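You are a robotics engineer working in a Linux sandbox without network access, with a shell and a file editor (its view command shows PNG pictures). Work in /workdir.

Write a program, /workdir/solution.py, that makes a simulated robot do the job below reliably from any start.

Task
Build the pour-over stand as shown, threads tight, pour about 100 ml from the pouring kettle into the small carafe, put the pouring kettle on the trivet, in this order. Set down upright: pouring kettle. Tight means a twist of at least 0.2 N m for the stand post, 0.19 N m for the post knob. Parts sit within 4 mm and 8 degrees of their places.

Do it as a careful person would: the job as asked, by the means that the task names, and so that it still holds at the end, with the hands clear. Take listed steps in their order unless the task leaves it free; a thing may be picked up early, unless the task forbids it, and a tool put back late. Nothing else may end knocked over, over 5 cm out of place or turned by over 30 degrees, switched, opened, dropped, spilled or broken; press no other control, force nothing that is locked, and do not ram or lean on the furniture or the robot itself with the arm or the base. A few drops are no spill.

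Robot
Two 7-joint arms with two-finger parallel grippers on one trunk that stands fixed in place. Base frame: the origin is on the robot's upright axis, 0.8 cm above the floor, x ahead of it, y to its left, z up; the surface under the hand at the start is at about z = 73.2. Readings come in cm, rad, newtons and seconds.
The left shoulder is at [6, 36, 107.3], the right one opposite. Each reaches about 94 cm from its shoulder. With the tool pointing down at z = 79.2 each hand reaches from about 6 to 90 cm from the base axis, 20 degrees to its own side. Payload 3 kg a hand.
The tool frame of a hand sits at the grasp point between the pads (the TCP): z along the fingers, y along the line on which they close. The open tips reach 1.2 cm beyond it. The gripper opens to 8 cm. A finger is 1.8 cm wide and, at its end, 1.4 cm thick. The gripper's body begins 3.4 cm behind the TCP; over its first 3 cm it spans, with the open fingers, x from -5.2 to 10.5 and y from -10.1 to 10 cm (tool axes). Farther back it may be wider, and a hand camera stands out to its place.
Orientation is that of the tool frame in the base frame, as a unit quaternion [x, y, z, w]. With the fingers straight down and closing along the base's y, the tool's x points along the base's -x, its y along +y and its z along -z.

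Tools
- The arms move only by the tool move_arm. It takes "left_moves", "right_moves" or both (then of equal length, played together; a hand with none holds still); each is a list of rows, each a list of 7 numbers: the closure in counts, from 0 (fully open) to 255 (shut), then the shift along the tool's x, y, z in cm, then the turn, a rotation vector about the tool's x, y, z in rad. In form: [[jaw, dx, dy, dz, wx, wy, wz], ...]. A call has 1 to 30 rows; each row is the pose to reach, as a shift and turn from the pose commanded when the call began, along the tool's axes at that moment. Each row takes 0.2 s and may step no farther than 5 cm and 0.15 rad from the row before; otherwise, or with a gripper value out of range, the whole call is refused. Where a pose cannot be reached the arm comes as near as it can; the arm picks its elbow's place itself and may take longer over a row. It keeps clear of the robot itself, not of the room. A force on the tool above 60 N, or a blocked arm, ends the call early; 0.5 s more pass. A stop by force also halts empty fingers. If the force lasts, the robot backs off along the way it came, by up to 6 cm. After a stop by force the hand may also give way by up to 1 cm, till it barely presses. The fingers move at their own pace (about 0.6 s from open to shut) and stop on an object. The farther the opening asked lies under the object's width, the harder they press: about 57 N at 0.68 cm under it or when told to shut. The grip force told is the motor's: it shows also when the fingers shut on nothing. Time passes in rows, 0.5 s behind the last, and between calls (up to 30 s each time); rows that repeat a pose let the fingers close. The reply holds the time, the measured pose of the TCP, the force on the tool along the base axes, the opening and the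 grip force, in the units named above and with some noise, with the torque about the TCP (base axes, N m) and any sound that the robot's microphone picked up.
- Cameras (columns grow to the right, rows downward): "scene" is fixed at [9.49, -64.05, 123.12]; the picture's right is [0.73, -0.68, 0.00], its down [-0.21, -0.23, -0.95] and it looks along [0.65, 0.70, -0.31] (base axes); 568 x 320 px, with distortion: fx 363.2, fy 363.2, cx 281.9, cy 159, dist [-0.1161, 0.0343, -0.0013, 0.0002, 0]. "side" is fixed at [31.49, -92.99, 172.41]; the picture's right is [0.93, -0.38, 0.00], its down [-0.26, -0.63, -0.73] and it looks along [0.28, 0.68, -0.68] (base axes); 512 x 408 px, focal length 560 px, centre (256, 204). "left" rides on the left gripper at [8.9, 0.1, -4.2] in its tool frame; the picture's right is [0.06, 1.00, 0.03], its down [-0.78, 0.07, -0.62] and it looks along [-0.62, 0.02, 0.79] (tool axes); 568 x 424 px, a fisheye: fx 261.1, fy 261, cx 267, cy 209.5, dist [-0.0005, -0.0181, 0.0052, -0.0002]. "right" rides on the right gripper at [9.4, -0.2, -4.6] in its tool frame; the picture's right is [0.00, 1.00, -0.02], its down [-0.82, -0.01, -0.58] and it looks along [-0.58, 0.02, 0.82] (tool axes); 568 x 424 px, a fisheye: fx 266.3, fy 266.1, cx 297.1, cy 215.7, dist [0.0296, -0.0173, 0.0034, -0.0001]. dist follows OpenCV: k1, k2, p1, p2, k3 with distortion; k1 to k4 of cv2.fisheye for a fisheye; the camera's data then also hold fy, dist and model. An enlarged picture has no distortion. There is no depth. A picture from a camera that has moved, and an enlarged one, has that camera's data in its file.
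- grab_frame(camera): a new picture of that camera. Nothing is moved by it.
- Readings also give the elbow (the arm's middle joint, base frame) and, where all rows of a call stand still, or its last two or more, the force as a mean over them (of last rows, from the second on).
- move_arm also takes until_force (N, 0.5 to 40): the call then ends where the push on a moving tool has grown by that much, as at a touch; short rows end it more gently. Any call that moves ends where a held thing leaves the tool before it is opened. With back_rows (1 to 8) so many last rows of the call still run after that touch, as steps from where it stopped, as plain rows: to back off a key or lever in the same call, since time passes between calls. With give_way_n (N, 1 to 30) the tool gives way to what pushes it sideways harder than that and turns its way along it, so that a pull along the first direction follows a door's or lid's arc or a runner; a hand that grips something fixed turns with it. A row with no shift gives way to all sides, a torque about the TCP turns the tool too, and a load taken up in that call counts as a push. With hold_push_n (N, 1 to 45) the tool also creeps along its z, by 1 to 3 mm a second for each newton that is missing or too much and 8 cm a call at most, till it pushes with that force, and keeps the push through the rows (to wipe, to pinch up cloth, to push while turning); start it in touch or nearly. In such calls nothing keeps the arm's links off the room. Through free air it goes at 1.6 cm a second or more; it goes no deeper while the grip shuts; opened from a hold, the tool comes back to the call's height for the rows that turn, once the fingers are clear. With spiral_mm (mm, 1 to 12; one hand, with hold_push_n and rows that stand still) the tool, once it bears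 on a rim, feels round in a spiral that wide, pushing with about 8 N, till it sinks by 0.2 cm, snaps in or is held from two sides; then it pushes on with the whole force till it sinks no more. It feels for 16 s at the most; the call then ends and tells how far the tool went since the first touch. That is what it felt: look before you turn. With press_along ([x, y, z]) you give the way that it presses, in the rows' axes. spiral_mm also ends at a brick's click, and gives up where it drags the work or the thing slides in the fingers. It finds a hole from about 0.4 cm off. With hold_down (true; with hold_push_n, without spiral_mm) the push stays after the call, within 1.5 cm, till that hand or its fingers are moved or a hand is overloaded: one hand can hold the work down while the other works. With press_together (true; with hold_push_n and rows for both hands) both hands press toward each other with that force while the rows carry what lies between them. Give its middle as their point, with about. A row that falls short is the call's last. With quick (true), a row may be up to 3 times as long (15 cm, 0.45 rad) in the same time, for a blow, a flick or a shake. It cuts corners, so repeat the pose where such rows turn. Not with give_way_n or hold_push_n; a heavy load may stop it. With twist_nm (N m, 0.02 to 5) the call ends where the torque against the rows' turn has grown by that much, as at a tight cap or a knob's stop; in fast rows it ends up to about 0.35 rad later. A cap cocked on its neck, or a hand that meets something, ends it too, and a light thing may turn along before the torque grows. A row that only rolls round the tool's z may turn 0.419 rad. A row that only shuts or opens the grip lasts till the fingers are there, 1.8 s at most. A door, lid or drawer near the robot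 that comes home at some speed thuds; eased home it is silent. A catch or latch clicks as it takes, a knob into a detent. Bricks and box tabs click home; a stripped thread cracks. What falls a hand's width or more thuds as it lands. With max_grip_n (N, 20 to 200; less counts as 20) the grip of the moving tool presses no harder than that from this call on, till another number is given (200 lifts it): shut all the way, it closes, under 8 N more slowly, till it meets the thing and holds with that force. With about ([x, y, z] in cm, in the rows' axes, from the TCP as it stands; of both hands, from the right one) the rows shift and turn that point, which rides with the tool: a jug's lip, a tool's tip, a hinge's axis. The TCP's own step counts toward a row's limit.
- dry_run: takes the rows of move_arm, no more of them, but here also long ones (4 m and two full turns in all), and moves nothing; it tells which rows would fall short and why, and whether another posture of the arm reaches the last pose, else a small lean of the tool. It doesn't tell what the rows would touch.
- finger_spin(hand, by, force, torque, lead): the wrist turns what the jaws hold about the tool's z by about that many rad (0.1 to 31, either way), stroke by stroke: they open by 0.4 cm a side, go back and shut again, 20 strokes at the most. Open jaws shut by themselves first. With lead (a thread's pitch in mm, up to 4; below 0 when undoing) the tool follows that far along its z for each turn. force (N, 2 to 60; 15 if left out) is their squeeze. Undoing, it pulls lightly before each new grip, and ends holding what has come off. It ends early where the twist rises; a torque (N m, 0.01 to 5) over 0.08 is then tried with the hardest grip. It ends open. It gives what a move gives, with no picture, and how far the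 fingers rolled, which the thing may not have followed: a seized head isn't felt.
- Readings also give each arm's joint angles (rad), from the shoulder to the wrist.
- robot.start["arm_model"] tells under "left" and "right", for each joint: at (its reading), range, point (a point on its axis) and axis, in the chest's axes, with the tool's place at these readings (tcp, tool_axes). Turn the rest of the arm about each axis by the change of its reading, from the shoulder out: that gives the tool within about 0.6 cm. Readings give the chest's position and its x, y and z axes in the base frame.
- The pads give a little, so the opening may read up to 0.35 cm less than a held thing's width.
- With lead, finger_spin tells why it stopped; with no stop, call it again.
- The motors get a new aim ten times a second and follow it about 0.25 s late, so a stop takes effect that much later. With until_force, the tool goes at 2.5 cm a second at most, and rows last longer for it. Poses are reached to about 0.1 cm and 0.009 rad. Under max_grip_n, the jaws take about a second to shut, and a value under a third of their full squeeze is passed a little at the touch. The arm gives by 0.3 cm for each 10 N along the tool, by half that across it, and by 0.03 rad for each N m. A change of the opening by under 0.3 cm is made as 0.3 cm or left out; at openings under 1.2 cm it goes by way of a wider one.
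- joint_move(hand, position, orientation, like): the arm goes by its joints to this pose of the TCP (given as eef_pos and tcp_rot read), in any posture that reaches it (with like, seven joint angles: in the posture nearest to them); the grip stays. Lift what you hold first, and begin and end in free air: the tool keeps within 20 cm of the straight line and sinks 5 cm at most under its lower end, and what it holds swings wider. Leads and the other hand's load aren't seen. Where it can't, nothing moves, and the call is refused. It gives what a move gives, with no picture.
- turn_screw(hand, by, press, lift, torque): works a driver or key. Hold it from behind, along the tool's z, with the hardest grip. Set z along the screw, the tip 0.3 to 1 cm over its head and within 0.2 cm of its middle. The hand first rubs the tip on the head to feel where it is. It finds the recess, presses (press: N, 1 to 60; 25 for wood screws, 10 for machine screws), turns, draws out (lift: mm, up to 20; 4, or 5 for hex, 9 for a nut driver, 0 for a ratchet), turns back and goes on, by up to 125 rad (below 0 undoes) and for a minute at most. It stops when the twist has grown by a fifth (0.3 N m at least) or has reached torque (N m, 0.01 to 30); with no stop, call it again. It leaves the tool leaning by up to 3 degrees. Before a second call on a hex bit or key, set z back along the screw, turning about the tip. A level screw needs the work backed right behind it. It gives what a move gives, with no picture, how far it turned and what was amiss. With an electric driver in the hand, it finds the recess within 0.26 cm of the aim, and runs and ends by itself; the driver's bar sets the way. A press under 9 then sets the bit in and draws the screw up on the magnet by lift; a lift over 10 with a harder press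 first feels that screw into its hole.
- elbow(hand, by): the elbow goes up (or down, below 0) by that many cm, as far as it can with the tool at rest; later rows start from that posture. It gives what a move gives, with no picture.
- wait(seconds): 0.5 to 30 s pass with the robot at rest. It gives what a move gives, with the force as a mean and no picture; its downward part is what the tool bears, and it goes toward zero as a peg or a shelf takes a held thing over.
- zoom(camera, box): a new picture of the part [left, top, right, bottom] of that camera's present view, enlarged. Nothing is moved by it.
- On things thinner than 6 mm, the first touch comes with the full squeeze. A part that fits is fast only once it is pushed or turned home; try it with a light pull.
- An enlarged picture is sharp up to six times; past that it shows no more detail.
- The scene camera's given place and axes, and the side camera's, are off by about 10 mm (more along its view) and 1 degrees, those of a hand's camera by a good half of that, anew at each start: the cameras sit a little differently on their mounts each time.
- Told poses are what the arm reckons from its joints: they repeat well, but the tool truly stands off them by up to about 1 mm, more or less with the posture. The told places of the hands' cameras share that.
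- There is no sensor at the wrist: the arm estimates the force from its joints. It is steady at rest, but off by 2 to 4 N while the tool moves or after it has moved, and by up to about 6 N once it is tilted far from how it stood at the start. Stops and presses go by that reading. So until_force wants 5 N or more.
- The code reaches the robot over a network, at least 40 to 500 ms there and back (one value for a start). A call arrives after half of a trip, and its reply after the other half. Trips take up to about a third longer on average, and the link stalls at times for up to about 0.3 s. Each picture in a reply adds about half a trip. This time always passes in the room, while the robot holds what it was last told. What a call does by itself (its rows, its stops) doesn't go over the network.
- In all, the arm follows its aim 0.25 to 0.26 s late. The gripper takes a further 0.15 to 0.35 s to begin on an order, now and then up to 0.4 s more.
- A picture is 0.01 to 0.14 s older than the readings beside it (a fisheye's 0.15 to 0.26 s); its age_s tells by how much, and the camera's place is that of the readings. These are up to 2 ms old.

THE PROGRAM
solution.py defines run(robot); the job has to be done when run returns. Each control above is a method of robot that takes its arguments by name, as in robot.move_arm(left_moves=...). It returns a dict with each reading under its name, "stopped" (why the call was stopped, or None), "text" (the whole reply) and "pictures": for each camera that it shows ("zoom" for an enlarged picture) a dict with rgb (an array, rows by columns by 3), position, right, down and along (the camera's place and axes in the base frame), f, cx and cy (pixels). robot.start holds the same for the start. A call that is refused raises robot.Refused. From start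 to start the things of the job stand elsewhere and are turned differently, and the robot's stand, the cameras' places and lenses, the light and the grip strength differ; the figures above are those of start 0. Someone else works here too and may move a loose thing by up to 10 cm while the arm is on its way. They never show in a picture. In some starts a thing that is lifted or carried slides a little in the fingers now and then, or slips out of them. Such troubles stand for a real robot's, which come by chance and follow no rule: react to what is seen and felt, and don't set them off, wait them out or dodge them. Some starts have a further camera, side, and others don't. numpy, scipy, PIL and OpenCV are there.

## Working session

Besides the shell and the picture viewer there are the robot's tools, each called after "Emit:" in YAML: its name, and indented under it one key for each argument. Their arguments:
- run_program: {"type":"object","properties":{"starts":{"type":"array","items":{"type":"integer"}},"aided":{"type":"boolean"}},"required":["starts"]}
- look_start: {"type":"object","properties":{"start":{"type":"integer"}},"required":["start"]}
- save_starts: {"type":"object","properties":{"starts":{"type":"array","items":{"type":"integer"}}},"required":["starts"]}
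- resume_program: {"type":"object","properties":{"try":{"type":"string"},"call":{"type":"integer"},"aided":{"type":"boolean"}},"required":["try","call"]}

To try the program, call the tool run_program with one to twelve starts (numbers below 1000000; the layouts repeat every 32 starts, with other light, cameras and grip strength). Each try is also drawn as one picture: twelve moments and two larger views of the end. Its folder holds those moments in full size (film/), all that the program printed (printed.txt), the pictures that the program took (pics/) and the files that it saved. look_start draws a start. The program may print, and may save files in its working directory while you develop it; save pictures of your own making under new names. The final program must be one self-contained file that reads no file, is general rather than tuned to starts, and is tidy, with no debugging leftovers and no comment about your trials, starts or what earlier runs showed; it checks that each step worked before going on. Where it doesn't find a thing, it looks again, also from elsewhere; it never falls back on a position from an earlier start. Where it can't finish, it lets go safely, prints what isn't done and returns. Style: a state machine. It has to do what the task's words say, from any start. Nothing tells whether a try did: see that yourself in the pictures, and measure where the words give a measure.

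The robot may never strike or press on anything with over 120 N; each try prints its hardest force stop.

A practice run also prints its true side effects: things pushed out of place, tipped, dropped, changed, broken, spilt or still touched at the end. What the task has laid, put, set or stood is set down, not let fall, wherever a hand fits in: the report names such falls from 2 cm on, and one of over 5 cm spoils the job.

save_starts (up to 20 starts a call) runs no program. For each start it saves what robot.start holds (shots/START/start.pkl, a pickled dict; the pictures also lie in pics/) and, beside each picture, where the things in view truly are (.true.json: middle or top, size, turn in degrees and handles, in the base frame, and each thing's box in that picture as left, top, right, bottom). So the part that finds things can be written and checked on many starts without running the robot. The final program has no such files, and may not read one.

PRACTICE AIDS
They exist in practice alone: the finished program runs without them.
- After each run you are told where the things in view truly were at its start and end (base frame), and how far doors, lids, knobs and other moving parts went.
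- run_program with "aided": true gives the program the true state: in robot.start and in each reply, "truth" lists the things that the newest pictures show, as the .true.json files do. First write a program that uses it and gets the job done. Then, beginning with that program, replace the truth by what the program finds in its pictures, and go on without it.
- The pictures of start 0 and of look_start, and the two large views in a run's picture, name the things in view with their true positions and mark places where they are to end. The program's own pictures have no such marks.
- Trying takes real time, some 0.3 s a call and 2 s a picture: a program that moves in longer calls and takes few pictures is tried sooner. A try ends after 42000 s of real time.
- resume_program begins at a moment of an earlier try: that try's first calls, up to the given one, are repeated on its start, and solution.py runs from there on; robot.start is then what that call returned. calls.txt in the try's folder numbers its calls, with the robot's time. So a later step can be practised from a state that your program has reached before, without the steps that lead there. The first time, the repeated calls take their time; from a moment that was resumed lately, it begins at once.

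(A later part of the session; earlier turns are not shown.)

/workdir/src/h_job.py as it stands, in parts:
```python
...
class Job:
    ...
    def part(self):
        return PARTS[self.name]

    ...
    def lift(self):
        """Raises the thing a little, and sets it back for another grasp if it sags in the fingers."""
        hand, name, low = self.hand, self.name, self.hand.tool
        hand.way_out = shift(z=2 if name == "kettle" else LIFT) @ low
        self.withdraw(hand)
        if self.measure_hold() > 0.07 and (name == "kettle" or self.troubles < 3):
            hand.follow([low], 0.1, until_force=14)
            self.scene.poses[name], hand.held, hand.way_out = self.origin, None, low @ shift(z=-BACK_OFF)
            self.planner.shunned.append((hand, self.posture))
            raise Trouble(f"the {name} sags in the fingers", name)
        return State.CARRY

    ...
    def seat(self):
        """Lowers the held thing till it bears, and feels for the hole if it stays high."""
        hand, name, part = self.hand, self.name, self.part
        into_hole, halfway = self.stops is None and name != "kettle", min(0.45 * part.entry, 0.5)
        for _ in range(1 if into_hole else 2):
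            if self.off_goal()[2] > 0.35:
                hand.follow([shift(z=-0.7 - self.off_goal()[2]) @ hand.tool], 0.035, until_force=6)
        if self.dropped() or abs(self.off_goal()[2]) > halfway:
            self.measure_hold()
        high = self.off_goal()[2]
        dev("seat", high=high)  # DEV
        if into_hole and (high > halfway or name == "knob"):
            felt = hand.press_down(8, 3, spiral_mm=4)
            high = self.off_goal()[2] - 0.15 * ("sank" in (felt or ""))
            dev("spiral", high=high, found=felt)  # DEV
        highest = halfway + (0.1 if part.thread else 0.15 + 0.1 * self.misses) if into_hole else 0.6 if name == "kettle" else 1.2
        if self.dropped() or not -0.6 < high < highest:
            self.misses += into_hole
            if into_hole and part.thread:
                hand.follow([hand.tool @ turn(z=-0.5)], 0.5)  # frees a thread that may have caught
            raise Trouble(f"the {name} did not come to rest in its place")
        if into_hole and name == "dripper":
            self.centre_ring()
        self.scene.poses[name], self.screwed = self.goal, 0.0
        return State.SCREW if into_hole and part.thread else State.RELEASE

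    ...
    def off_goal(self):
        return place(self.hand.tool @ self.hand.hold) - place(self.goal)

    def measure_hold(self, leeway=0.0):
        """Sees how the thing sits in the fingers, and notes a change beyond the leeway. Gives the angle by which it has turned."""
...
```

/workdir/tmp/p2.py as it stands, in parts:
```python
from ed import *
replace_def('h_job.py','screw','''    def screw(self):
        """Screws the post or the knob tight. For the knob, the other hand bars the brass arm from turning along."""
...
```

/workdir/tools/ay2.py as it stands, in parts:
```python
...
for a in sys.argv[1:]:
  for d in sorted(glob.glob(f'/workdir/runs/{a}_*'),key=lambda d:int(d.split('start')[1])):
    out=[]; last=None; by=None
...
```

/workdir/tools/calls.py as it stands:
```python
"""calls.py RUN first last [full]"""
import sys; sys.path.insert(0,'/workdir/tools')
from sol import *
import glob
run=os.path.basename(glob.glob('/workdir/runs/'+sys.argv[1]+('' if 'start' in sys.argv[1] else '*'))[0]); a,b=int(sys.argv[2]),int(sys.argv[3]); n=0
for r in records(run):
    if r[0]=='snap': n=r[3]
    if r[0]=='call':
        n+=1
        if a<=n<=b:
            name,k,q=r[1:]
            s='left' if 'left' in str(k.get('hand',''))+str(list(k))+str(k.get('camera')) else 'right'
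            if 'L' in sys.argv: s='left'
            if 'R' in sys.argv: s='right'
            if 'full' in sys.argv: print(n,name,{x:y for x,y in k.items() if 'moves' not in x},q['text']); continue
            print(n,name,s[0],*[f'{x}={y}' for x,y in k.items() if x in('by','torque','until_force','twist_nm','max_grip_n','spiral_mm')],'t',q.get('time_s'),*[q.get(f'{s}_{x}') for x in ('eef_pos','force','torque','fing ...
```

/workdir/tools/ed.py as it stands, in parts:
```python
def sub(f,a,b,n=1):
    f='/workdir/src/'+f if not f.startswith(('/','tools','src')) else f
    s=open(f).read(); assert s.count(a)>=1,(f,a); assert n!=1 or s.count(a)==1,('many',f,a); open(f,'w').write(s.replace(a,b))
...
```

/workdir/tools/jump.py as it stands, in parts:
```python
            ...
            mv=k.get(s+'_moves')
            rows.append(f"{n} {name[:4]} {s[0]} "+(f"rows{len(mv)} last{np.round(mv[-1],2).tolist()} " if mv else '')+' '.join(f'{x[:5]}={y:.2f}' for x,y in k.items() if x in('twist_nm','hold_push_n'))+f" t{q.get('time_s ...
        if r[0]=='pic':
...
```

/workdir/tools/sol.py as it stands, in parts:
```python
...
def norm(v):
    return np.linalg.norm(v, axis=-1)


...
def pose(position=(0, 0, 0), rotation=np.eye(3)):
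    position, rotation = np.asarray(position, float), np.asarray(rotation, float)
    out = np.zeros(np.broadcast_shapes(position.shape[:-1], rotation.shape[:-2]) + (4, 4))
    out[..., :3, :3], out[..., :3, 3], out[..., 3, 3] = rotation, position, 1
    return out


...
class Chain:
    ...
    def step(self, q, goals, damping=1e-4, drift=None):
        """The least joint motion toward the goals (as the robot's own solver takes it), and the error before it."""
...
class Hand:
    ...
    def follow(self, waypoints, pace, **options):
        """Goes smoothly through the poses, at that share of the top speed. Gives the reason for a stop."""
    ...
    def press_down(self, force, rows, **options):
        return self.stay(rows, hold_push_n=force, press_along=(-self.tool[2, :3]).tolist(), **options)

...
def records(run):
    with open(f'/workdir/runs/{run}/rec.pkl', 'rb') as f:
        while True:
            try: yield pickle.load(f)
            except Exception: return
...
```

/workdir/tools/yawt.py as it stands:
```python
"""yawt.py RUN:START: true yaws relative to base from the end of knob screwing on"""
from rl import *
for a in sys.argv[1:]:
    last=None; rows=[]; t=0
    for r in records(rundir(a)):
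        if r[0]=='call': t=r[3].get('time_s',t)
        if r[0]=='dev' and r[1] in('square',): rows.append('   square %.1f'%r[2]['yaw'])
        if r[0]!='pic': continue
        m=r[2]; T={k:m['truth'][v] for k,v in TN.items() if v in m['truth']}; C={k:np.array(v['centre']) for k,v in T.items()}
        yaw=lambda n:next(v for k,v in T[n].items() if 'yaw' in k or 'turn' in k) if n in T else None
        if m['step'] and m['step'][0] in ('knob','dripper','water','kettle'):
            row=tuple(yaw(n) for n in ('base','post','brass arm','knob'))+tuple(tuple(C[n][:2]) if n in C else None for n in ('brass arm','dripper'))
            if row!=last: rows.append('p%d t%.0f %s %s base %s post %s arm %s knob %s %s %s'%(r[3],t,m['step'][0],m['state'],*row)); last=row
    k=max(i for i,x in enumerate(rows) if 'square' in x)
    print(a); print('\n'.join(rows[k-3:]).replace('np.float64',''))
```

```bash
cd /workdir/tools && python calls.py 053_start98 405 428 | cut -c1-200; grep -n -E "square|armyaw|spiral|axis|ring|stroke" ../runs/053_start98/log.txt | tail -32 | cut -c1-200; python yawt.py 053:98
```

```text
405 move_arm l until_force=8 t 829.5 [58.55, 12.87, 75.67] [1.0, 0.8, 0.3] [-0.11, 0.11, 0.1] 4.46 
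406 move_arm l max_grip_n=200.0 t 831.0 [58.55, 12.86, 75.68] [1.0, 0.9, 0.5] [-0.1, 0.11, 0.11] 2.7 
407 move_arm l t 833.6 [58.53, 12.85, 79.65] [2.3, -0.9, 0.0] [-0.02, 0.23, 0.06] 2.7 
408 zoom l t None None None None None 
409 joint_move l t 836.7 [58.45, 12.86, 99.61] [0.6, 0.4, -0.6] [-0.11, -0.09, 0.03] 2.7 
410 joint_move l t 839.1 [72.47, 1.13, 99.37] [1.0, 1.7, 2.4] [-0.45, 0.14, 0.18] 2.7 
411 move_arm l t 840.2 [72.46, 1.14, 99.36] [1.1, 1.6, 2.5] [-0.45, 0.15, 0.18] 2.7 
412 zoom l t None None None None None 
413 grab_frame l t None None None None None 
414 zoom l t None None None None None 
415 move_arm l t 845.1 [72.43, 1.14, 96.61] [2.0, 0.3, 1.8] [-0.17, 0.24, 0.2] 2.7 
416 zoom l t None None None None None 
417 move_arm l until_force=6 t 849.8 [72.48, 1.21, 95.08] [1.9, 1.9, 3.0] [-0.21, 0.0, 0.16] 2.7 stopped in row 17 (left hand): the force
418 move_arm l spiral_mm=4 t 865.4 [73.37, 1.47, 95.24] [-8.3, 8.2, 11.9] [-0.32, 0.27, 0.1] 2.68 
419 zoom l t None None None None None 
420 move_arm r max_grip_n=20 t 869.4 [38.86, -56.15, 137.94] [0.0, -0.6, -1.6] [-0.11, 0.21, -0.14] 0.0 
421 joint_move r t 871.7 [57.25, -62.62, 122.97] [4.0, -1.0, -4.9] [-0.49, 0.45, -0.3] 0.0 
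422 joint_move r t 874.0 [71.99, -41.72, 104.35] [0.8, -2.3, -3.2] [-0.3, -0.28, -0.13] 0.0 
423 joint_move r t 876.6 [64.62, -15.53, 94.5] [-4.1, -1.4, -1.5] [0.18, -0.18, -0.3] 0.0 
424 move_arm r t 877.7 [64.62, -15.52, 94.48] [-4.1, -1.4, -1.5] [0.18, -0.19, -0.31] 0.0 
425 move_arm r t 882.7 [68.94, -11.22, 91.35] [-4.7, -1.4, -0.6] [0.22, -0.25, -0.1] 0.0 
426 move_arm l max_grip_n=200 t 883.7 [73.42, 1.45, 95.23] [-6.1, 8.1, 11.4] [-0.56, 0.16, 0.18] 2.68 
427 move_arm l twist_nm=0.32 t 888.9 [73.44, 1.47, 95.15] [-8.2, 8.3, 18.4] [-0.15, 0.09, 0.08] 2.65 
428 zoom l t None None None None None 
105:    spiral p62 high=0.35
156:    spiral p87 high=0.67
171:    axis p92 far=0.06 angle=0.01
175:    stroke p94 turned=3.05 dz=0.09 off=[ 0.08 -0.12 -0.09] force=[-2.9 -4.9 14.9] gap=2.11
178:    stroke p95 turned=3.53 dz=0.08 off=[ 0.08 -0.11 -0.05] force=[-5.9 -3.2 15.9] gap=2.11
181:    stroke p96 turned=3.53 dz=0.12 off=[ 0.02 -0.07 -0.07] force=[-5.7 -3.  14. ] gap=2.09
184:    stroke p97 turned=3.54 dz=0.11 off=[ 0.01 -0.06 -0.16] force=[-6.5 -5.2 17.7] gap=2.11
187:    stroke p98 turned=3.52 dz=0.13 off=[ 0.1  -0.1  -0.07] force=[-5.8 -4.2 15.8] gap=2.11
190:    stroke p99 turned=3.53 dz=0.14 off=[ 0.05 -0.09 -0.1 ] force=[-5.  -4.2 14.5] gap=2.11
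193:    stroke p100 turned=2.2 dz=0.07 off=[ 0.11 -0.02 -0.12] force=[-4.2 -5.8 16. ] gap=2.11
196:    stroke p101 turned=0.21 dz=0.01 off=[ 0.08 -0.07 -0.01] force=[-4.6 -5.8 15.8] gap=2.11
199:    stroke p102 turned=0.2 dz=0.01 off=[ 0.   -0.09  0.02] force=[-4.5 -5.6 15. ] gap=2.09
206:    stroke p105 turned=0.34 dz=0.01 off=[ 0.08 -0.06 -0.04] force=[-9.4 -4.7 17. ] gap=2.11
215:    stroke p109 turned=0.18 dz=0.07 off=[ 0.24 -0.05  0.04] force=[-5.9 -3.5 16.4] gap=2.09
224:    stroke p113 turned=0.09 dz=0.01 off=[ 0.12 -0.03  0.01] force=[-0.9  0.5 -1.1] gap=2.11
247:    spiral p123 high=-0.14 found=stopped in row 3 (left hand): it sank and bears again, or is held from two sides; the commanded pose is now the measured one
267:    spiral p132 high=0.21
269:    axis p132 far=0.04 angle=0.01
273:    stroke p134 turned=2.99 dz=0.08 off=[ 0.11  0.01 -0.1 ] force=[-8.2  8.3 18.4] gap=2.65
276:    stroke p135 turned=3.56 dz=0.07 off=[-0.08 -0.02 -0.1 ] force=[-5.7  6.7 13.7] gap=2.68
279:    stroke p136 turned=3.55 dz=0.12 off=[-0.06 -0.01 -0.05] force=[-7.7  3.5 16.3] gap=2.7
282:    stroke p137 turned=3.55 dz=0.09 off=[-0.07 -0.02 -0.09] force=[-4.4  5.8 13.6] gap=2.66
285:    stroke p138 turned=3.55 dz=0.11 off=[-0.1  -0.03 -0.09] force=[-4.8  4.4 17.5] gap=2.54
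288:    stroke p139 turned=3.55 dz=0.13 off=[-0.08 -0.03 -0.07] force=[-5.7  5.9 15.5] gap=2.57
291:    stroke p140 turned=3.55 dz=0.09 off=[-0.08 -0.02 -0.1 ] force=[-7.1  2.6 16.8] gap=2.66
294:    stroke p141 turned=3.54 dz=0.09 off=[-0.01 -0.02 -0.13] force=[-3.5  2.5 15.5] gap=2.7
297:    stroke p142 turned=3.55 dz=0.12 off=[-0.04 -0.03 -0.11] force=[-8.2  5.2 17.3] gap=2.68
300:    stroke p143 turned=3.55 dz=0.13 off=[-0.07 -0.03 -0.12] force=[-7.9  4.6 16.9] gap=2.56
309:    stroke p147 turned=1.32 dz=0.04 off=[-0.01  0.02 -0.05] force=[0.  0.2 3.7] gap=2.54
310:    square p149 yaw=3.71 like=1.35
316:    armyaw p150 rot=[ 0.   -0.01  3.8 ]
332:    ring p158 aside=-0.03
053:98
p144 t1048 knob SCREW base -91.0 post -95.0 arm -85.0 knob -69.0 ((73.0), (-3.9)) ((55.4), (-32.3))
p145 t1051 knob SCREW base -91.0 post -96.0 arm -86.0 knob -70.0 ((72.9), (-3.9)) ((55.4), (-32.3))
p146 t1053 knob SCREW base -91.0 post -97.0 arm -87.0 knob -71.0 ((72.8), (-3.9)) ((55.4), (-32.3))
   square 3.7
p154 t1100 dripper LIFT base -91.0 post -97.0 arm -87.0 knob -71.0 ((72.8), (-3.9)) ((55.3), (-32.3))
p155 t1106 dripper AIM base -91.0 post -97.0 arm -87.0 knob -71.0 ((72.8), (-3.9)) ((72.3), (-7.6))
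p158 t1110 dripper AIM base -91.0 post -97.0 arm -87.0 knob -71.0 ((72.8), (-3.9)) ((73.0), (-7.6))
p159 t1125 dripper CHECK base -91.0 post -97.0 arm -87.0 knob -71.0 ((72.8), (-3.9)) ((73.0), (-7.7))
```

```bash
cd /workdir/tools && cat > spir.py <<'E'
"""spir.py RUN...: what each spiral did"""
from rl import *
for a in sys.argv[1:]:
  for d in sorted(glob.glob(f'/workdir/runs/{a}_*'),key=lambda d:int(d.split('start')[1])):
    last={}; step=None; high=None
    for r in records(os.path.basename(d)):
        if r[0]=='pic': step=r[2]['step']
        if r[0]=='dev' and r[1]=='seat': high=r[2]['high']
        if r[0]=='call':
            name,k,q=r[1:]
            if 'spiral_mm' in k:
                s='left' if 'left_moves' in k else 'right'
                print(a,d.split('start')[1],step[0],'high %.2f'%high,'moved',np.round(np.subtract(q[s+'_eef_pos'],last[s+'_eef_pos']),2),'%.0fs'%(q['time_s']-last['time_s']),(q.get('stopped') or '')[29:70])
            if 'left_eef_pos' in q: last=q
E
python spir.py 050 051 052 053; grep -n "def move" -A14 ../src/f_scene.py
```

```text
050 0 knob high -0.07 moved [-0.01 -0.03  0.  ] 17s 
050 1 cork pad high 0.46 moved [-0.08 -0.21 -0.33] 6s  it sank and bears again, or is held from
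050 1 knob high 0.07 moved [-0.08  0.09 -0.02] 4s  it sank and bears again, or is held from
050 1 dripper high 2.11 moved [ 0.49  0.03 -2.  ] 19s 
050 2 post high 0.38 moved [-0.25 -0.15 -0.61] 5s : it sank and bears again, or is held fro
050 2 knob high -0.04 moved [ 0.01  0.09 -0.02] 17s 
050 4 cork pad high 0.33 moved [-0.11 -0.29 -0.34] 8s : it sank and bears again, or is held fro
050 4 knob high 0.04 moved [-0.13  0.02  0.03] 5s  it sank and bears again, or is held from
050 7 knob high 0.03 moved [-0.02  0.68  0.11] 17s 
050 12 cork pad high 0.19 moved [-0.01 -0.01  0.01] 18s 
050 12 knob high 0.11 moved [ 0.04  0.13 -0.04] 18s 
050 14 cork pad high 0.44 moved [-0.05 -0.31 -0.4 ] 10s  it sank and bears again, or is held from
050 14 brass arm high 0.93 moved [-0.05 -0.01 -0.93] 4s  it sank and bears again, or is held from
050 14 knob high 0.04 moved [-0.2   0.4  -0.03] 18s 
050 15 cork pad high 0.24 moved [-0.97 -0.02 -0.21] 13s 
050 15 carafe high 0.38 moved [ 0.03  0.11 -0.03] 18s 
050 15 knob high 0.02 moved [-0.76  0.57  0.13] 17s 
051 35 post high 0.59 moved [-0.02 -0.13 -0.65] 9s  it sank and bears again, or is held from
051 35 brass arm high 2.97 moved [-0.13  0.01 -3.07] 5s  it sank and bears again, or is held from
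051 35 knob high -0.01 moved [-0.1   0.32  0.  ] 17s 
051 37 cork pad high 0.21 moved [ 0.01 -0.08  0.  ] 18s 
051 37 carafe high 0.29 moved [-0.08 -0.11  0.02] 18s 
051 37 knob high 0.13 moved [-0.05  0.02  0.  ] 18s 
051 38 cork pad high 0.39 moved [ 0.04 -0.44 -0.36] 9s : it sank and bears again, or is held fro
051 38 post high 0.59 moved [-0.05 -0.18 -0.75] 16s  it sank and bears again, or is held from
051 38 knob high 0.07 moved [-0.26  0.36  0.02] 8s  it sank and bears again, or is held from
051 40 cork pad high 0.36 moved [-0.33  0.39 -0.41] 18s 
051 40 post high 0.50 moved [-0.2  -0.21 -0.61] 5s : it sank and bears again, or is held fro
051 40 knob high -0.00 moved [-0.14 -0.21 -0.05] 17s 
051 41 cork pad high 0.40 moved [-0.19 -0.12 -0.35] 18s 
051 41 knob high 0.04 moved [-0.04  0.07 -0.02] 17s 
051 43 knob high -0.08 moved [-0.23 -0.05  0.  ] 17s 
051 43 dripper high 1.76 moved [-0.04 -0.36 -1.79] 19s 
051 45 cork pad high 0.38 moved [ 0.11  0.02 -0.16] 17s 
051 45 carafe high 0.26 moved [ 0.04 -0.01  0.01] 18s 
051 45 knob high 0.08 moved [-0.06  0.04 -0.01] 17s 
052 64 carafe high 0.25 moved [0.05 0.04 0.11] 17s 
052 65 knob high 0.06 moved [-0.23  0.07  0.02] 5s  it sank and bears again, or is held from
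052 66 carafe high 0.26 moved [-0.08 -0.09 -0.03] 18s 
052 66 knob high 0.04 moved [0.1  0.36 0.  ] 17s 
052 67 brass arm high 3.06 moved [-0.17  0.18 -3.22] 5s  it sank and bears again, or is held from
052 67 knob high -0.11 moved [-0.22  0.01  0.12] 8s  it sank and bears again, or is held from
052 67 dripper high 1.91 moved [-0.33 -0.29 -1.95] 19s 
052 68 cork pad high 0.21 moved [-0.11  0.01 -0.27] 17s 
052 68 brass arm high 1.88 moved [-0.05  0.12 -1.95] 4s  it sank and bears again, or is held from
052 68 knob high 0.13 moved [ 0.04  0.19 -0.21] 17s 
052 69 cork pad high 0.24 moved [ 0.02  0.11 -0.32] 18s 
052 69 brass arm high 0.56 moved [ 0.01  0.07 -0.66] 3s  it sank and bears again, or is held from
052 69 knob high -0.03 moved [0.03 0.05 0.01] 17s 
052 70 knob high 0.03 moved [0.06 0.14 0.  ] 17s 
052 71 brass arm high 3.25 moved [-0.39  0.23 -3.18] 9s  it sank and bears again, or is held from
052 73 knob high 0.01 moved [ 0.01 -0.01 -0.01] 6s : it sank and bears again, or is held fro
052 74 carafe high 0.25 moved [0.08 0.   0.01] 17s 
052 74 knob high 0.07 moved [0.25 0.27 0.04] 17s 
052 75 carafe high 0.27 moved [0.02 0.07 0.01] 18s 
052 75 knob high 0.09 moved [-0.04  0.02  0.  ] 18s 
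053 72 cork pad high 0.33 moved [-0.33 -0.31 -0.41] 18s 
053 72 knob high -0.04 moved [-0.01  0.04 -0.06] 4s : it sank and bears again, or is held fro
053 76 cork pad high 0.30 moved [-0.19 -0.05 -0.25] 11s  it sank and bears again, or is held from
053 76 knob high 0.03 moved [ 0.08  0.3  -0.01] 17s 
053 77 knob high 0.03 moved [0.5  0.92 0.02] 16s 
053 78 cork pad high 0.23 moved [ 0.04 -0.14 -0.37] 18s 
053 78 knob high -0.01 moved [0.06 0.12 0.01] 17s 
053 79 carafe high 0.33 moved [-0.08  0.01 -0.07] 18s 
053 79 knob high 0.04 moved [-0.04  0.9  -0.03] 9s 
053 96 brass arm high 0.88 moved [-0.32  0.07 -0.87] 18s 
053 96 knob high 0.13 moved [-0.12  1.09 -0.01] 11s 
053 98 cork pad high 0.24 moved [ 0.09 -0.12 -0.03] 18s 
053 98 carafe high 0.34 moved [0.05 0.11 0.01] 18s 
053 98 post high 0.64 moved [0.04 0.09 0.02] 18s 
053 98 brass arm high 1.72 moved [ 0.01  0.05 -1.71] 4s  it sank and bears again, or is held from
053 98 knob high 0.05 moved [0.89 0.26 0.16] 16s 
053 99 knob high 0.03 moved [-0.06  0.33  0.02] 5s  it sank and bears again, or is held from
053 100 knob high -0.00 moved [0.   1.18 0.01] 17s 
053 101 knob high -0.05 moved [ 0.02  0.22 -0.02] 17s 
32:    def move(self, name, at):
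33-        """Sets a thing's pose; all that is built goes along with a part of the stand."""
34-        for other in self.built if name in self.built else ():
35-            if other != name:
36-                self.poses[other] = at @ inverse(self.poses[name]) @ self.poses[other]
37-        self.poses[name] = at
38-
39-    def seat(self, name):
40-        return self.poses[PARTS[name].parent] @ PARTS[name].seat
41-
42-    def add_to_stand(self, name):
43-        if name != "kettle":
44-            self.poses[name], self.built = self.seat(name), list(dict.fromkeys([*self.built, name]))
45-
46-    def clearance(self, middles, radii, but=(), depth=40):
--
151:    def moved(self, pictures, covers=()):
152-        """The loose things that should be in plain sight in the pictures, but are not where they were seen."""
153-        names = []
154-        for name in (name for name in LOOSE if name in self.poses and name not in self.built):
155-            hull, hiding = apply(self.poses[name], self.shapes[name].hull), [*self.solids(name), *covers]
156-            showing = [picture for picture in pictures if in_sight(picture, hull, hiding).mean() > 0.7]
157-            likeness = self.likeness(name, self.refit(name, self.poses[name], showing, hiding, (0.5, 0.25)), showing, hiding)
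158-            if (likeness or 2) < 1.1: dev("around", name=name, like=likeness)  # DEV
159-            if likeness is not None and likeness < 0.8:
160-                names.append(name)
161-        return names
162-
163-    def on_table(self, name, sweep, covers):
164-        """Poses in which the swept pictures may show the thing resting on the table."""
165-        shape, pictures, turns = self.shapes[name], sweep.pictures, np.arange(60) * np.pi / 30
```

```bash
cd /workdir
grep -n "made" src/*.py; sed -n 1,110p src/d_vision.py
```

```text
src/b_shapes.py:46:    """A rigid thing made of (rings, tone) skins: its edges, its surface and the distance to it."""
src/d_vision.py:50:        self.shot, self.camera, self.gap, self.made = shot, camera, gap, {}
src/d_vision.py:85:        if key not in self.made:
src/d_vision.py:87:            self.made[key] = cv2.GaussianBlur(logs, (0, 0), 2 ** (key[1] / 2))
src/d_vision.py:88:        return self.made[key]
src/d_vision.py:93:        if key not in self.made:
src/d_vision.py:98:            self.made[key] = tensor[..., :2] / (tensor[..., 2:] + 0.04 / width)
src/d_vision.py:99:        return self.made[key]
src/f_scene.py:129:        """A resting thing's pose, made to fit the pictures."""
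from c_things import *


# ---------------------------------------------------------------- pictures

OPPONENT = np.array([[1 / 3, 1 / 3, 1 / 3], [1, -1, 0], [0.5, 0.5, -1]], np.float32)


def camera_pose(shot):
    return frame(shot["position"], shot["along"], shot["right"])


def through_lens(shot, points):
    """Pixels of points given in the camera's frame."""
    flat = points[..., :2] / np.maximum(points[..., 2:], 1e-3)
    if shot.get("model") == "fisheye":
        radius = norm(points[..., :2]) + 1e-9
        angle = np.arctan2(radius, points[..., 2])
        flat = points[..., :2] * (angle * np.polyval([*shot["dist"][::-1], 1], angle ** 2) / radius)[..., None]
    return flat * [shot["f"], shot.get("fy", shot["f"])] + [shot["cx"], shot["cy"]]


def read(image, pixels):
    flat = np.resize(pixels.astype(np.float32), (pixels.size // 2048 + 1, 1024, 2))
    values = cv2.remap(image, np.clip(flat, -9, 9000), None, cv2.INTER_LINEAR, borderMode=cv2.BORDER_REPLICATE)
    return values.reshape(-1, image.shape[2])[:pixels.size // 2].reshape(pixels.shape[:-1] + image.shape[2:])


def ramp(value, zero, one):
    return np.clip((value - zero) / (one - zero), 0, 1)


class Camera:
    """A hand's camera: where it is said to sit on the tool, and where it does sit."""

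    def __init__(self, shot, tool):
        self.shot = shot
        self.told = self.mount = inverse(tool) @ camera_pose(shot)

    def box(self, tool, points):
        """The square part of the view that holds the points, or None if they are out of view."""
        pixels = through_lens(self.shot, apply(inverse(tool @ self.mount), points))
        size = self.shot["rgb"].shape[1::-1]
        low, high = np.clip(pixels.min(0), 0, size), np.clip(pixels.max(0), 0, size)
        return [int(v) for v in (*low, *high)] if min(high - low) > 8 else None


class Picture:
    def __init__(self, shot, camera, gap):
        self.shot, self.camera, self.gap, self.made = shot, camera, gap, {}
        self.tool, self.table_colour = camera_pose(shot) @ inverse(camera.told), None

    @property
    def eye(self):
        return place(self.tool @ self.camera.mount)

    def project(self, points):
        return through_lens(self.shot, apply(inverse(self.tool @ self.camera.mount), points))

    def pixel(self, points):
        """The size of a pixel at these points."""
        local = apply(inverse(self.tool @ self.camera.mount), points)
        far = norm(local) if self.shot.get("model") else np.maximum(local[..., 2], 0.6 * norm(local))
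        return np.median(far) / self.shot["f"]

    def holds(self, points):
        pixels = self.project(points)
        return np.all((pixels > 2) & (pixels < np.array(self.shot["rgb"].shape[1::-1]) - 3), -1)

    def shows(self, points):
        """Which points lie in the picture and not behind the hand's own body or fingers."""
        eye = place(self.camera.mount)
        ray = apply(inverse(self.tool), points) - eye
        seen = self.holds(points) & (unit(ray) @ self.camera.mount[:3, 2] > 0.52)
        for x in (1.05, 0, -1.05):
            share = (x - eye[0]) / np.minimum(ray[..., 0], -1e-6)
            out, z = abs(eye[1] + ray[..., 1] * share) - self.gap / 2, eye[2] + ray[..., 2] * share
            finger = (out > ramp(z, -0.8, -1.0) - 0.12) & (out < 1.4 + 1.1 * ramp(z, -0.4, -2.1))
            seen &= (share > 1) | (z > 1.3) | ((z > -3.0) & ~finger)
        return seen

    def colours(self, blur):
        """Lightness, redness and yellowness on a log scale, blurred by about that many pixels."""
        key = "colours", round(2 * np.log2(max(blur, 0.7)))
        if key not in self.made:
            logs = np.log(self.shot["rgb"].astype(np.float32) + 20) @ OPPONENT.T
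            self.made[key] = cv2.GaussianBlur(logs, (0, 0), 2 ** (key[1] / 2))
        return self.made[key]

    def edge_field(self, width):
        """The way that edges run, as a vector of the doubled angle, spread over about that many pixels."""
        key = "edges", round(2 * np.log2(max(width, 1)))
        if key not in self.made:
            width = 2 ** (key[1] / 2)
            dy, dx = np.gradient(self.colours(width / 4), axis=(0, 1))
            tensor = np.stack([(dx * dx - dy * dy).sum(-1), (2 * dx * dy).sum(-1), (dx * dx + dy * dy).sum(-1)], -1)
            tensor = cv2.GaussianBlur(tensor / np.sqrt(tensor[..., 2:] + 1e-6), (0, 0), width / 1.6)
            self.made[key] = tensor[..., :2] / (tensor[..., 2:] + 0.04 / width)
        return self.made[key]

    def edginess(self, points, tangents, slack):
        """From -1 to 1, how much the picture has edges along the tangents within the slack (cm) of the points."""
        pixels = self.project(points)
        run = unit(self.project(points + 0.1 * tangents) - pixels)
        field = read(self.edge_field(slack / self.pixel(points)), pixels)
        return field[..., 0] * (run[..., 1] ** 2 - run[..., 0] ** 2) - 2 * field[..., 1] * run[..., 0] * run[..., 1]

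    def match(self, points, tangents, reach):
        """For contour points: the way across, how far that way the best edge lies, and how clear it is."""
        across = unit(np.cross(points - self.eye, tangents))
```

```bash
cd /workdir && cp -r src tmp/src_053 && PYTHONPATH=tools python - <<'E'
from ed import *
sub('h_job.py','''        if into_hole and (high > halfway or name == "knob"):
            felt = hand.press_down(8, 3, spiral_mm=4)
''','''        if into_hole and high > (0.1 if name == "knob" else halfway):
            felt = hand.press_down(8, 3, spiral_mm=4)
            if part.thread and norm(aside := self.off_goal() * [1, 1, 0]) > 0.5:  # the feeling has tilted or dragged the stand
                hand.follow([pose(-aside) @ hand.tool], 0.035)
''')
sub('h_job.py','''        if self.measure_hold() > 0.07 and (name == "kettle" or self.troubles < 3):''',
'''        if self.measure_hold() > (0.2 if self.part.round else 0.07) and (name == "kettle" or self.troubles < 3):''')
E
cat tools/mem.py; sed -n 230,351p src/d_vision.py
```

```text
"""peak memory of the survey search on a recorded run"""
from rl import *
import resource, time
def rss(): return resource.getrusage(resource.RUSAGE_SELF).ru_maxrss//1024
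run=sys.argv[1]
print('import',rss())
job=job_at(run,state='PLAN'); print('job',rss())
P=pics(run,[8,10,12,14]); P=[p[0] if isinstance(p,tuple) else p for p in (P.values() if isinstance(P,dict) else P)]; print('pics',rss(),P[0].shot['rgb'].shape)
sc=job.scene
t=time.process_time()
print(sc.search(LOOSE,P,place(sc.poses['base']),44),rss(),time.process_time()-t)
print(sum(v.nbytes for p in P for v in p.made.values())>>20)
job.planner.next_errand('post',False); print('plan',rss())
            points, tones = shape.patches(apply(inverse(at), picture.eye))
            points = apply(at, points)
            seen = in_sight(picture, points, covers)
            if seen.any():
                toned.extend(picture.tones(points[seen])[np.arange(seen.sum()), tones[seen]])
    return (met / whole, np.mean(toned or 1)) if whole else None


def calibrate(finger_pictures, shape=None, at=None, pictures=()):
    """Sets the cameras' mounts by the look of their own fingers and of one thing, and gives that thing's pose."""
    cameras = list(dict.fromkeys(picture.camera for picture in finger_pictures))
    spreads = np.concatenate([[1, 1, 1, 0.02, 0.02, 0.02] * len(cameras), [3, 3, 3, 0, 0, 0.2]])

    def row(picture, points, across, offset, weight, tolerance, of_thing=0):
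        lever, first = np.zeros((len(points), len(spreads))), 6 * cameras.index(picture.camera)
        lever[:, first:first + 6], lever[:, -6:] = -levers(points, across, picture.tool), of_thing
        return lever, offset, weight, np.full(len(points), tolerance)

    for reach in (0.2, 0.15, 0.1, 0.07, 0.07):
        rows = []
        for picture in finger_pictures:
            points, tangents, _ = finger_wire(picture.gap).edges
            points, tangents = apply(picture.tool, points), tangents @ picture.tool[:3, :3].T
            across, offset, clarity = picture.match(points, tangents, reach)
            rows.append(row(picture, points, across, offset, clarity * picture.holds(points) / 0.03 ** 2, 0.5 * reach))
        for picture in pictures:
            if edges := sight_edges(picture, shape, at, 4 * reach, ()):
                points, across, offset, clarity, weight = edges
                rows.append(row(picture, points, across, offset, weight * clarity / 0.3 ** 2, 2 * reach,
                                levers(points, across, at)))
        change = robust_solve(rows, spreads, 0 * spreads).reshape(-1, 6)
        for camera, its_change in zip(cameras, change):
            camera.mount = nudge(its_change) @ camera.mount
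        at = at if shape is None else at @ nudge(change[-1])
    return at


def rough_mount(finger_pictures):
    """Shifts a camera's mount till its fingers lie about where its pictures show them."""
    shifts = np.mgrid[-1.5:1.6:0.25, -1.2:1.3:0.12, -1.5:1.6:0.12].reshape(3, -1).T
    score = 0
    for picture in finger_pictures:
        points, tangents, _ = (v[::3] for v in finger_wire(picture.gap).edges)
        held = picture.holds(apply(picture.tool, points))
        score += picture.edginess(apply(picture.tool, points[held] - shifts[:, None]),
                                  tangents[held] @ picture.tool[:3, :3].T, 0.14).sum(1)
    camera = finger_pictures[0].camera
    camera.mount = pose(shifts[np.argmax(score)]) @ camera.mount


class Sweep:
    """Looks for shapes all over a part of the table, by maps of edges and tones at each height."""

    def __init__(self, pictures, low, high, floor, step=0.4, slack=0.5):
        self.pictures, self.step, self.slack, self.levels = pictures, step, slack, {}
        self.grid = np.moveaxis(np.mgrid[low[0]:high[0]:step, low[1]:high[1]:step, floor:floor + 1:2][..., 0], 0, -1)

    def level(self, height):
        if height not in self.levels:
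            points, total, count = self.grid + UP * height, np.zeros(self.grid.shape[:2] + (9,)), 0.3
            for picture in self.pictures:
                seen = picture.shows(points)
                if seen.any():
                    ways = [picture.edginess(points[seen], heading(k * np.pi / 4), self.slack) for k in range(4)]
                    total[seen] += np.c_[(ways[0] - ways[2]) / 2, (ways[1] - ways[3]) / 2, picture.tones(points[seen])]
                    count += seen[..., None]
            self.levels[height] = np.moveaxis(total / count, -1, 0).astype(np.float32)
        return self.levels[height]

    def _gather(self, points, channels, weights):
        total = np.zeros(self.grid.shape[:2], np.float32)
        for point, channel, weight in zip(points, channels, weights):
            i, j = np.round(point[:2] / self.step).astype(int)
            source = self.level(round(point[2]))[channel, max(i, 0):i if i < 0 else None, max(j, 0):j if j < 0 else None]
            total[max(-i, 0):-i if i > 0 else None, max(-j, 0):-j if j > 0 else None] += np.float32(weight) * source
        return total

    def find(self, shape, rest, yaws, count):
        """The likeliest poses of a shape that lies as in the rest pose, turned by one of the yaws."""
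        above = apply(inverse(rest), UP * 300)
        points, tangents, weight = shape.contour(above)
        some = np.searchsorted(np.cumsum(weight), (np.arange(70) + 0.5) / 70 * weight.sum())
        spots, tones = shape.patches(above)
        few = slice(None, None, len(spots) // 30 + 1)
        scores = []
        for at in turn(z=yaws) @ rest:
            run = tangents[some] @ at[:3, :3].T
            score = self._gather(np.tile(apply(at, points[some]), (2, 1)), np.repeat([0, 1], 70),
                                 np.r_[run[:, 0] ** 2 - run[:, 1] ** 2, 2 * run[:, 0] * run[:, 1]] / 70)
            if len(spots):
                score *= 0.3 + self._gather(apply(at, spots[few]), tones[few] + 2, np.ones(30)) / len(spots[few])
            scores.append(score)
        scores = np.array(scores)
        best = np.argpartition(-scores, 2000, None)[:2000]
        found = []
        for k, i, j in zip(*np.unravel_index(best[np.argsort(-scores.flat[best])], scores.shape)):
            if len(found) < count and all(norm(self.grid[i, j] - p) > 2 or abs(wrap(yaws[k] - y)) > 0.6 for p, y in found):
                found.append((self.grid[i, j], yaws[k]))
        return [pose(p) @ turn(z=y) @ rest for p, y in found]


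def water_levels(now, empty):
    """Compares two (picture, carafe's pose). Tells whether the floor has turned blue with water, and gives volumes (ml)
    with how well the far edge of a calm surface shows at each as the topmost change."""
    heights = np.arange(0.35, 8, 0.04)
    radii = np.interp(heights, *np.transpose(CARAFE_INSIDE[-2::-1])[::-1])

    def edges_and_floor(picture, carafe):
        away = place(carafe) - picture.eye
        ways = heading(np.arctan2(away[1], away[0]) + np.linspace(-1, 1, 31))
        arcs = place(carafe) + UP * heights[:, None, None] + ways * radii[:, None, None]
        disc = place(carafe) + UP * heights[0] + np.r_[ways, -ways] * np.linspace(0.5, 1.7, 4)[:, None, None]
        colours = picture.colours(0.04 / picture.pixel(arcs))
        under, over, floor = (read(colours, picture.project(points)) for points in (arcs - 0.11 * UP, arcs + 0.11 * UP, disc))
        return under - over, np.median(floor, (0, 1)) - np.median(over[heights > 5], (0, 1))

    (edges, floor), (old_edges, old_floor) = edges_and_floor(*now), edges_and_floor(*empty)
    light, red, yellow = np.moveaxis(edges - old_edges, -1, 0)
    change = 0.6 * abs(light) - red - yellow - 0.3 * ndimage.maximum_filter1d(norm(old_edges), 5, 0)
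    merit = ndimage.gaussian_filter1d((0.7 * ramp(change, 0.02, 0.09) + 0.3 * ramp(change, 0.02, 0.4)).mean(1), 1.5)
    higher = np.r_[np.maximum.accumulate(merit[::-1])[::-1][10:], np.zeros(10)]
    return sum((old_floor - floor)[1:]) > 0.065, np.cumsum(np.pi * radii ** 2 * 0.04), merit - higher
```

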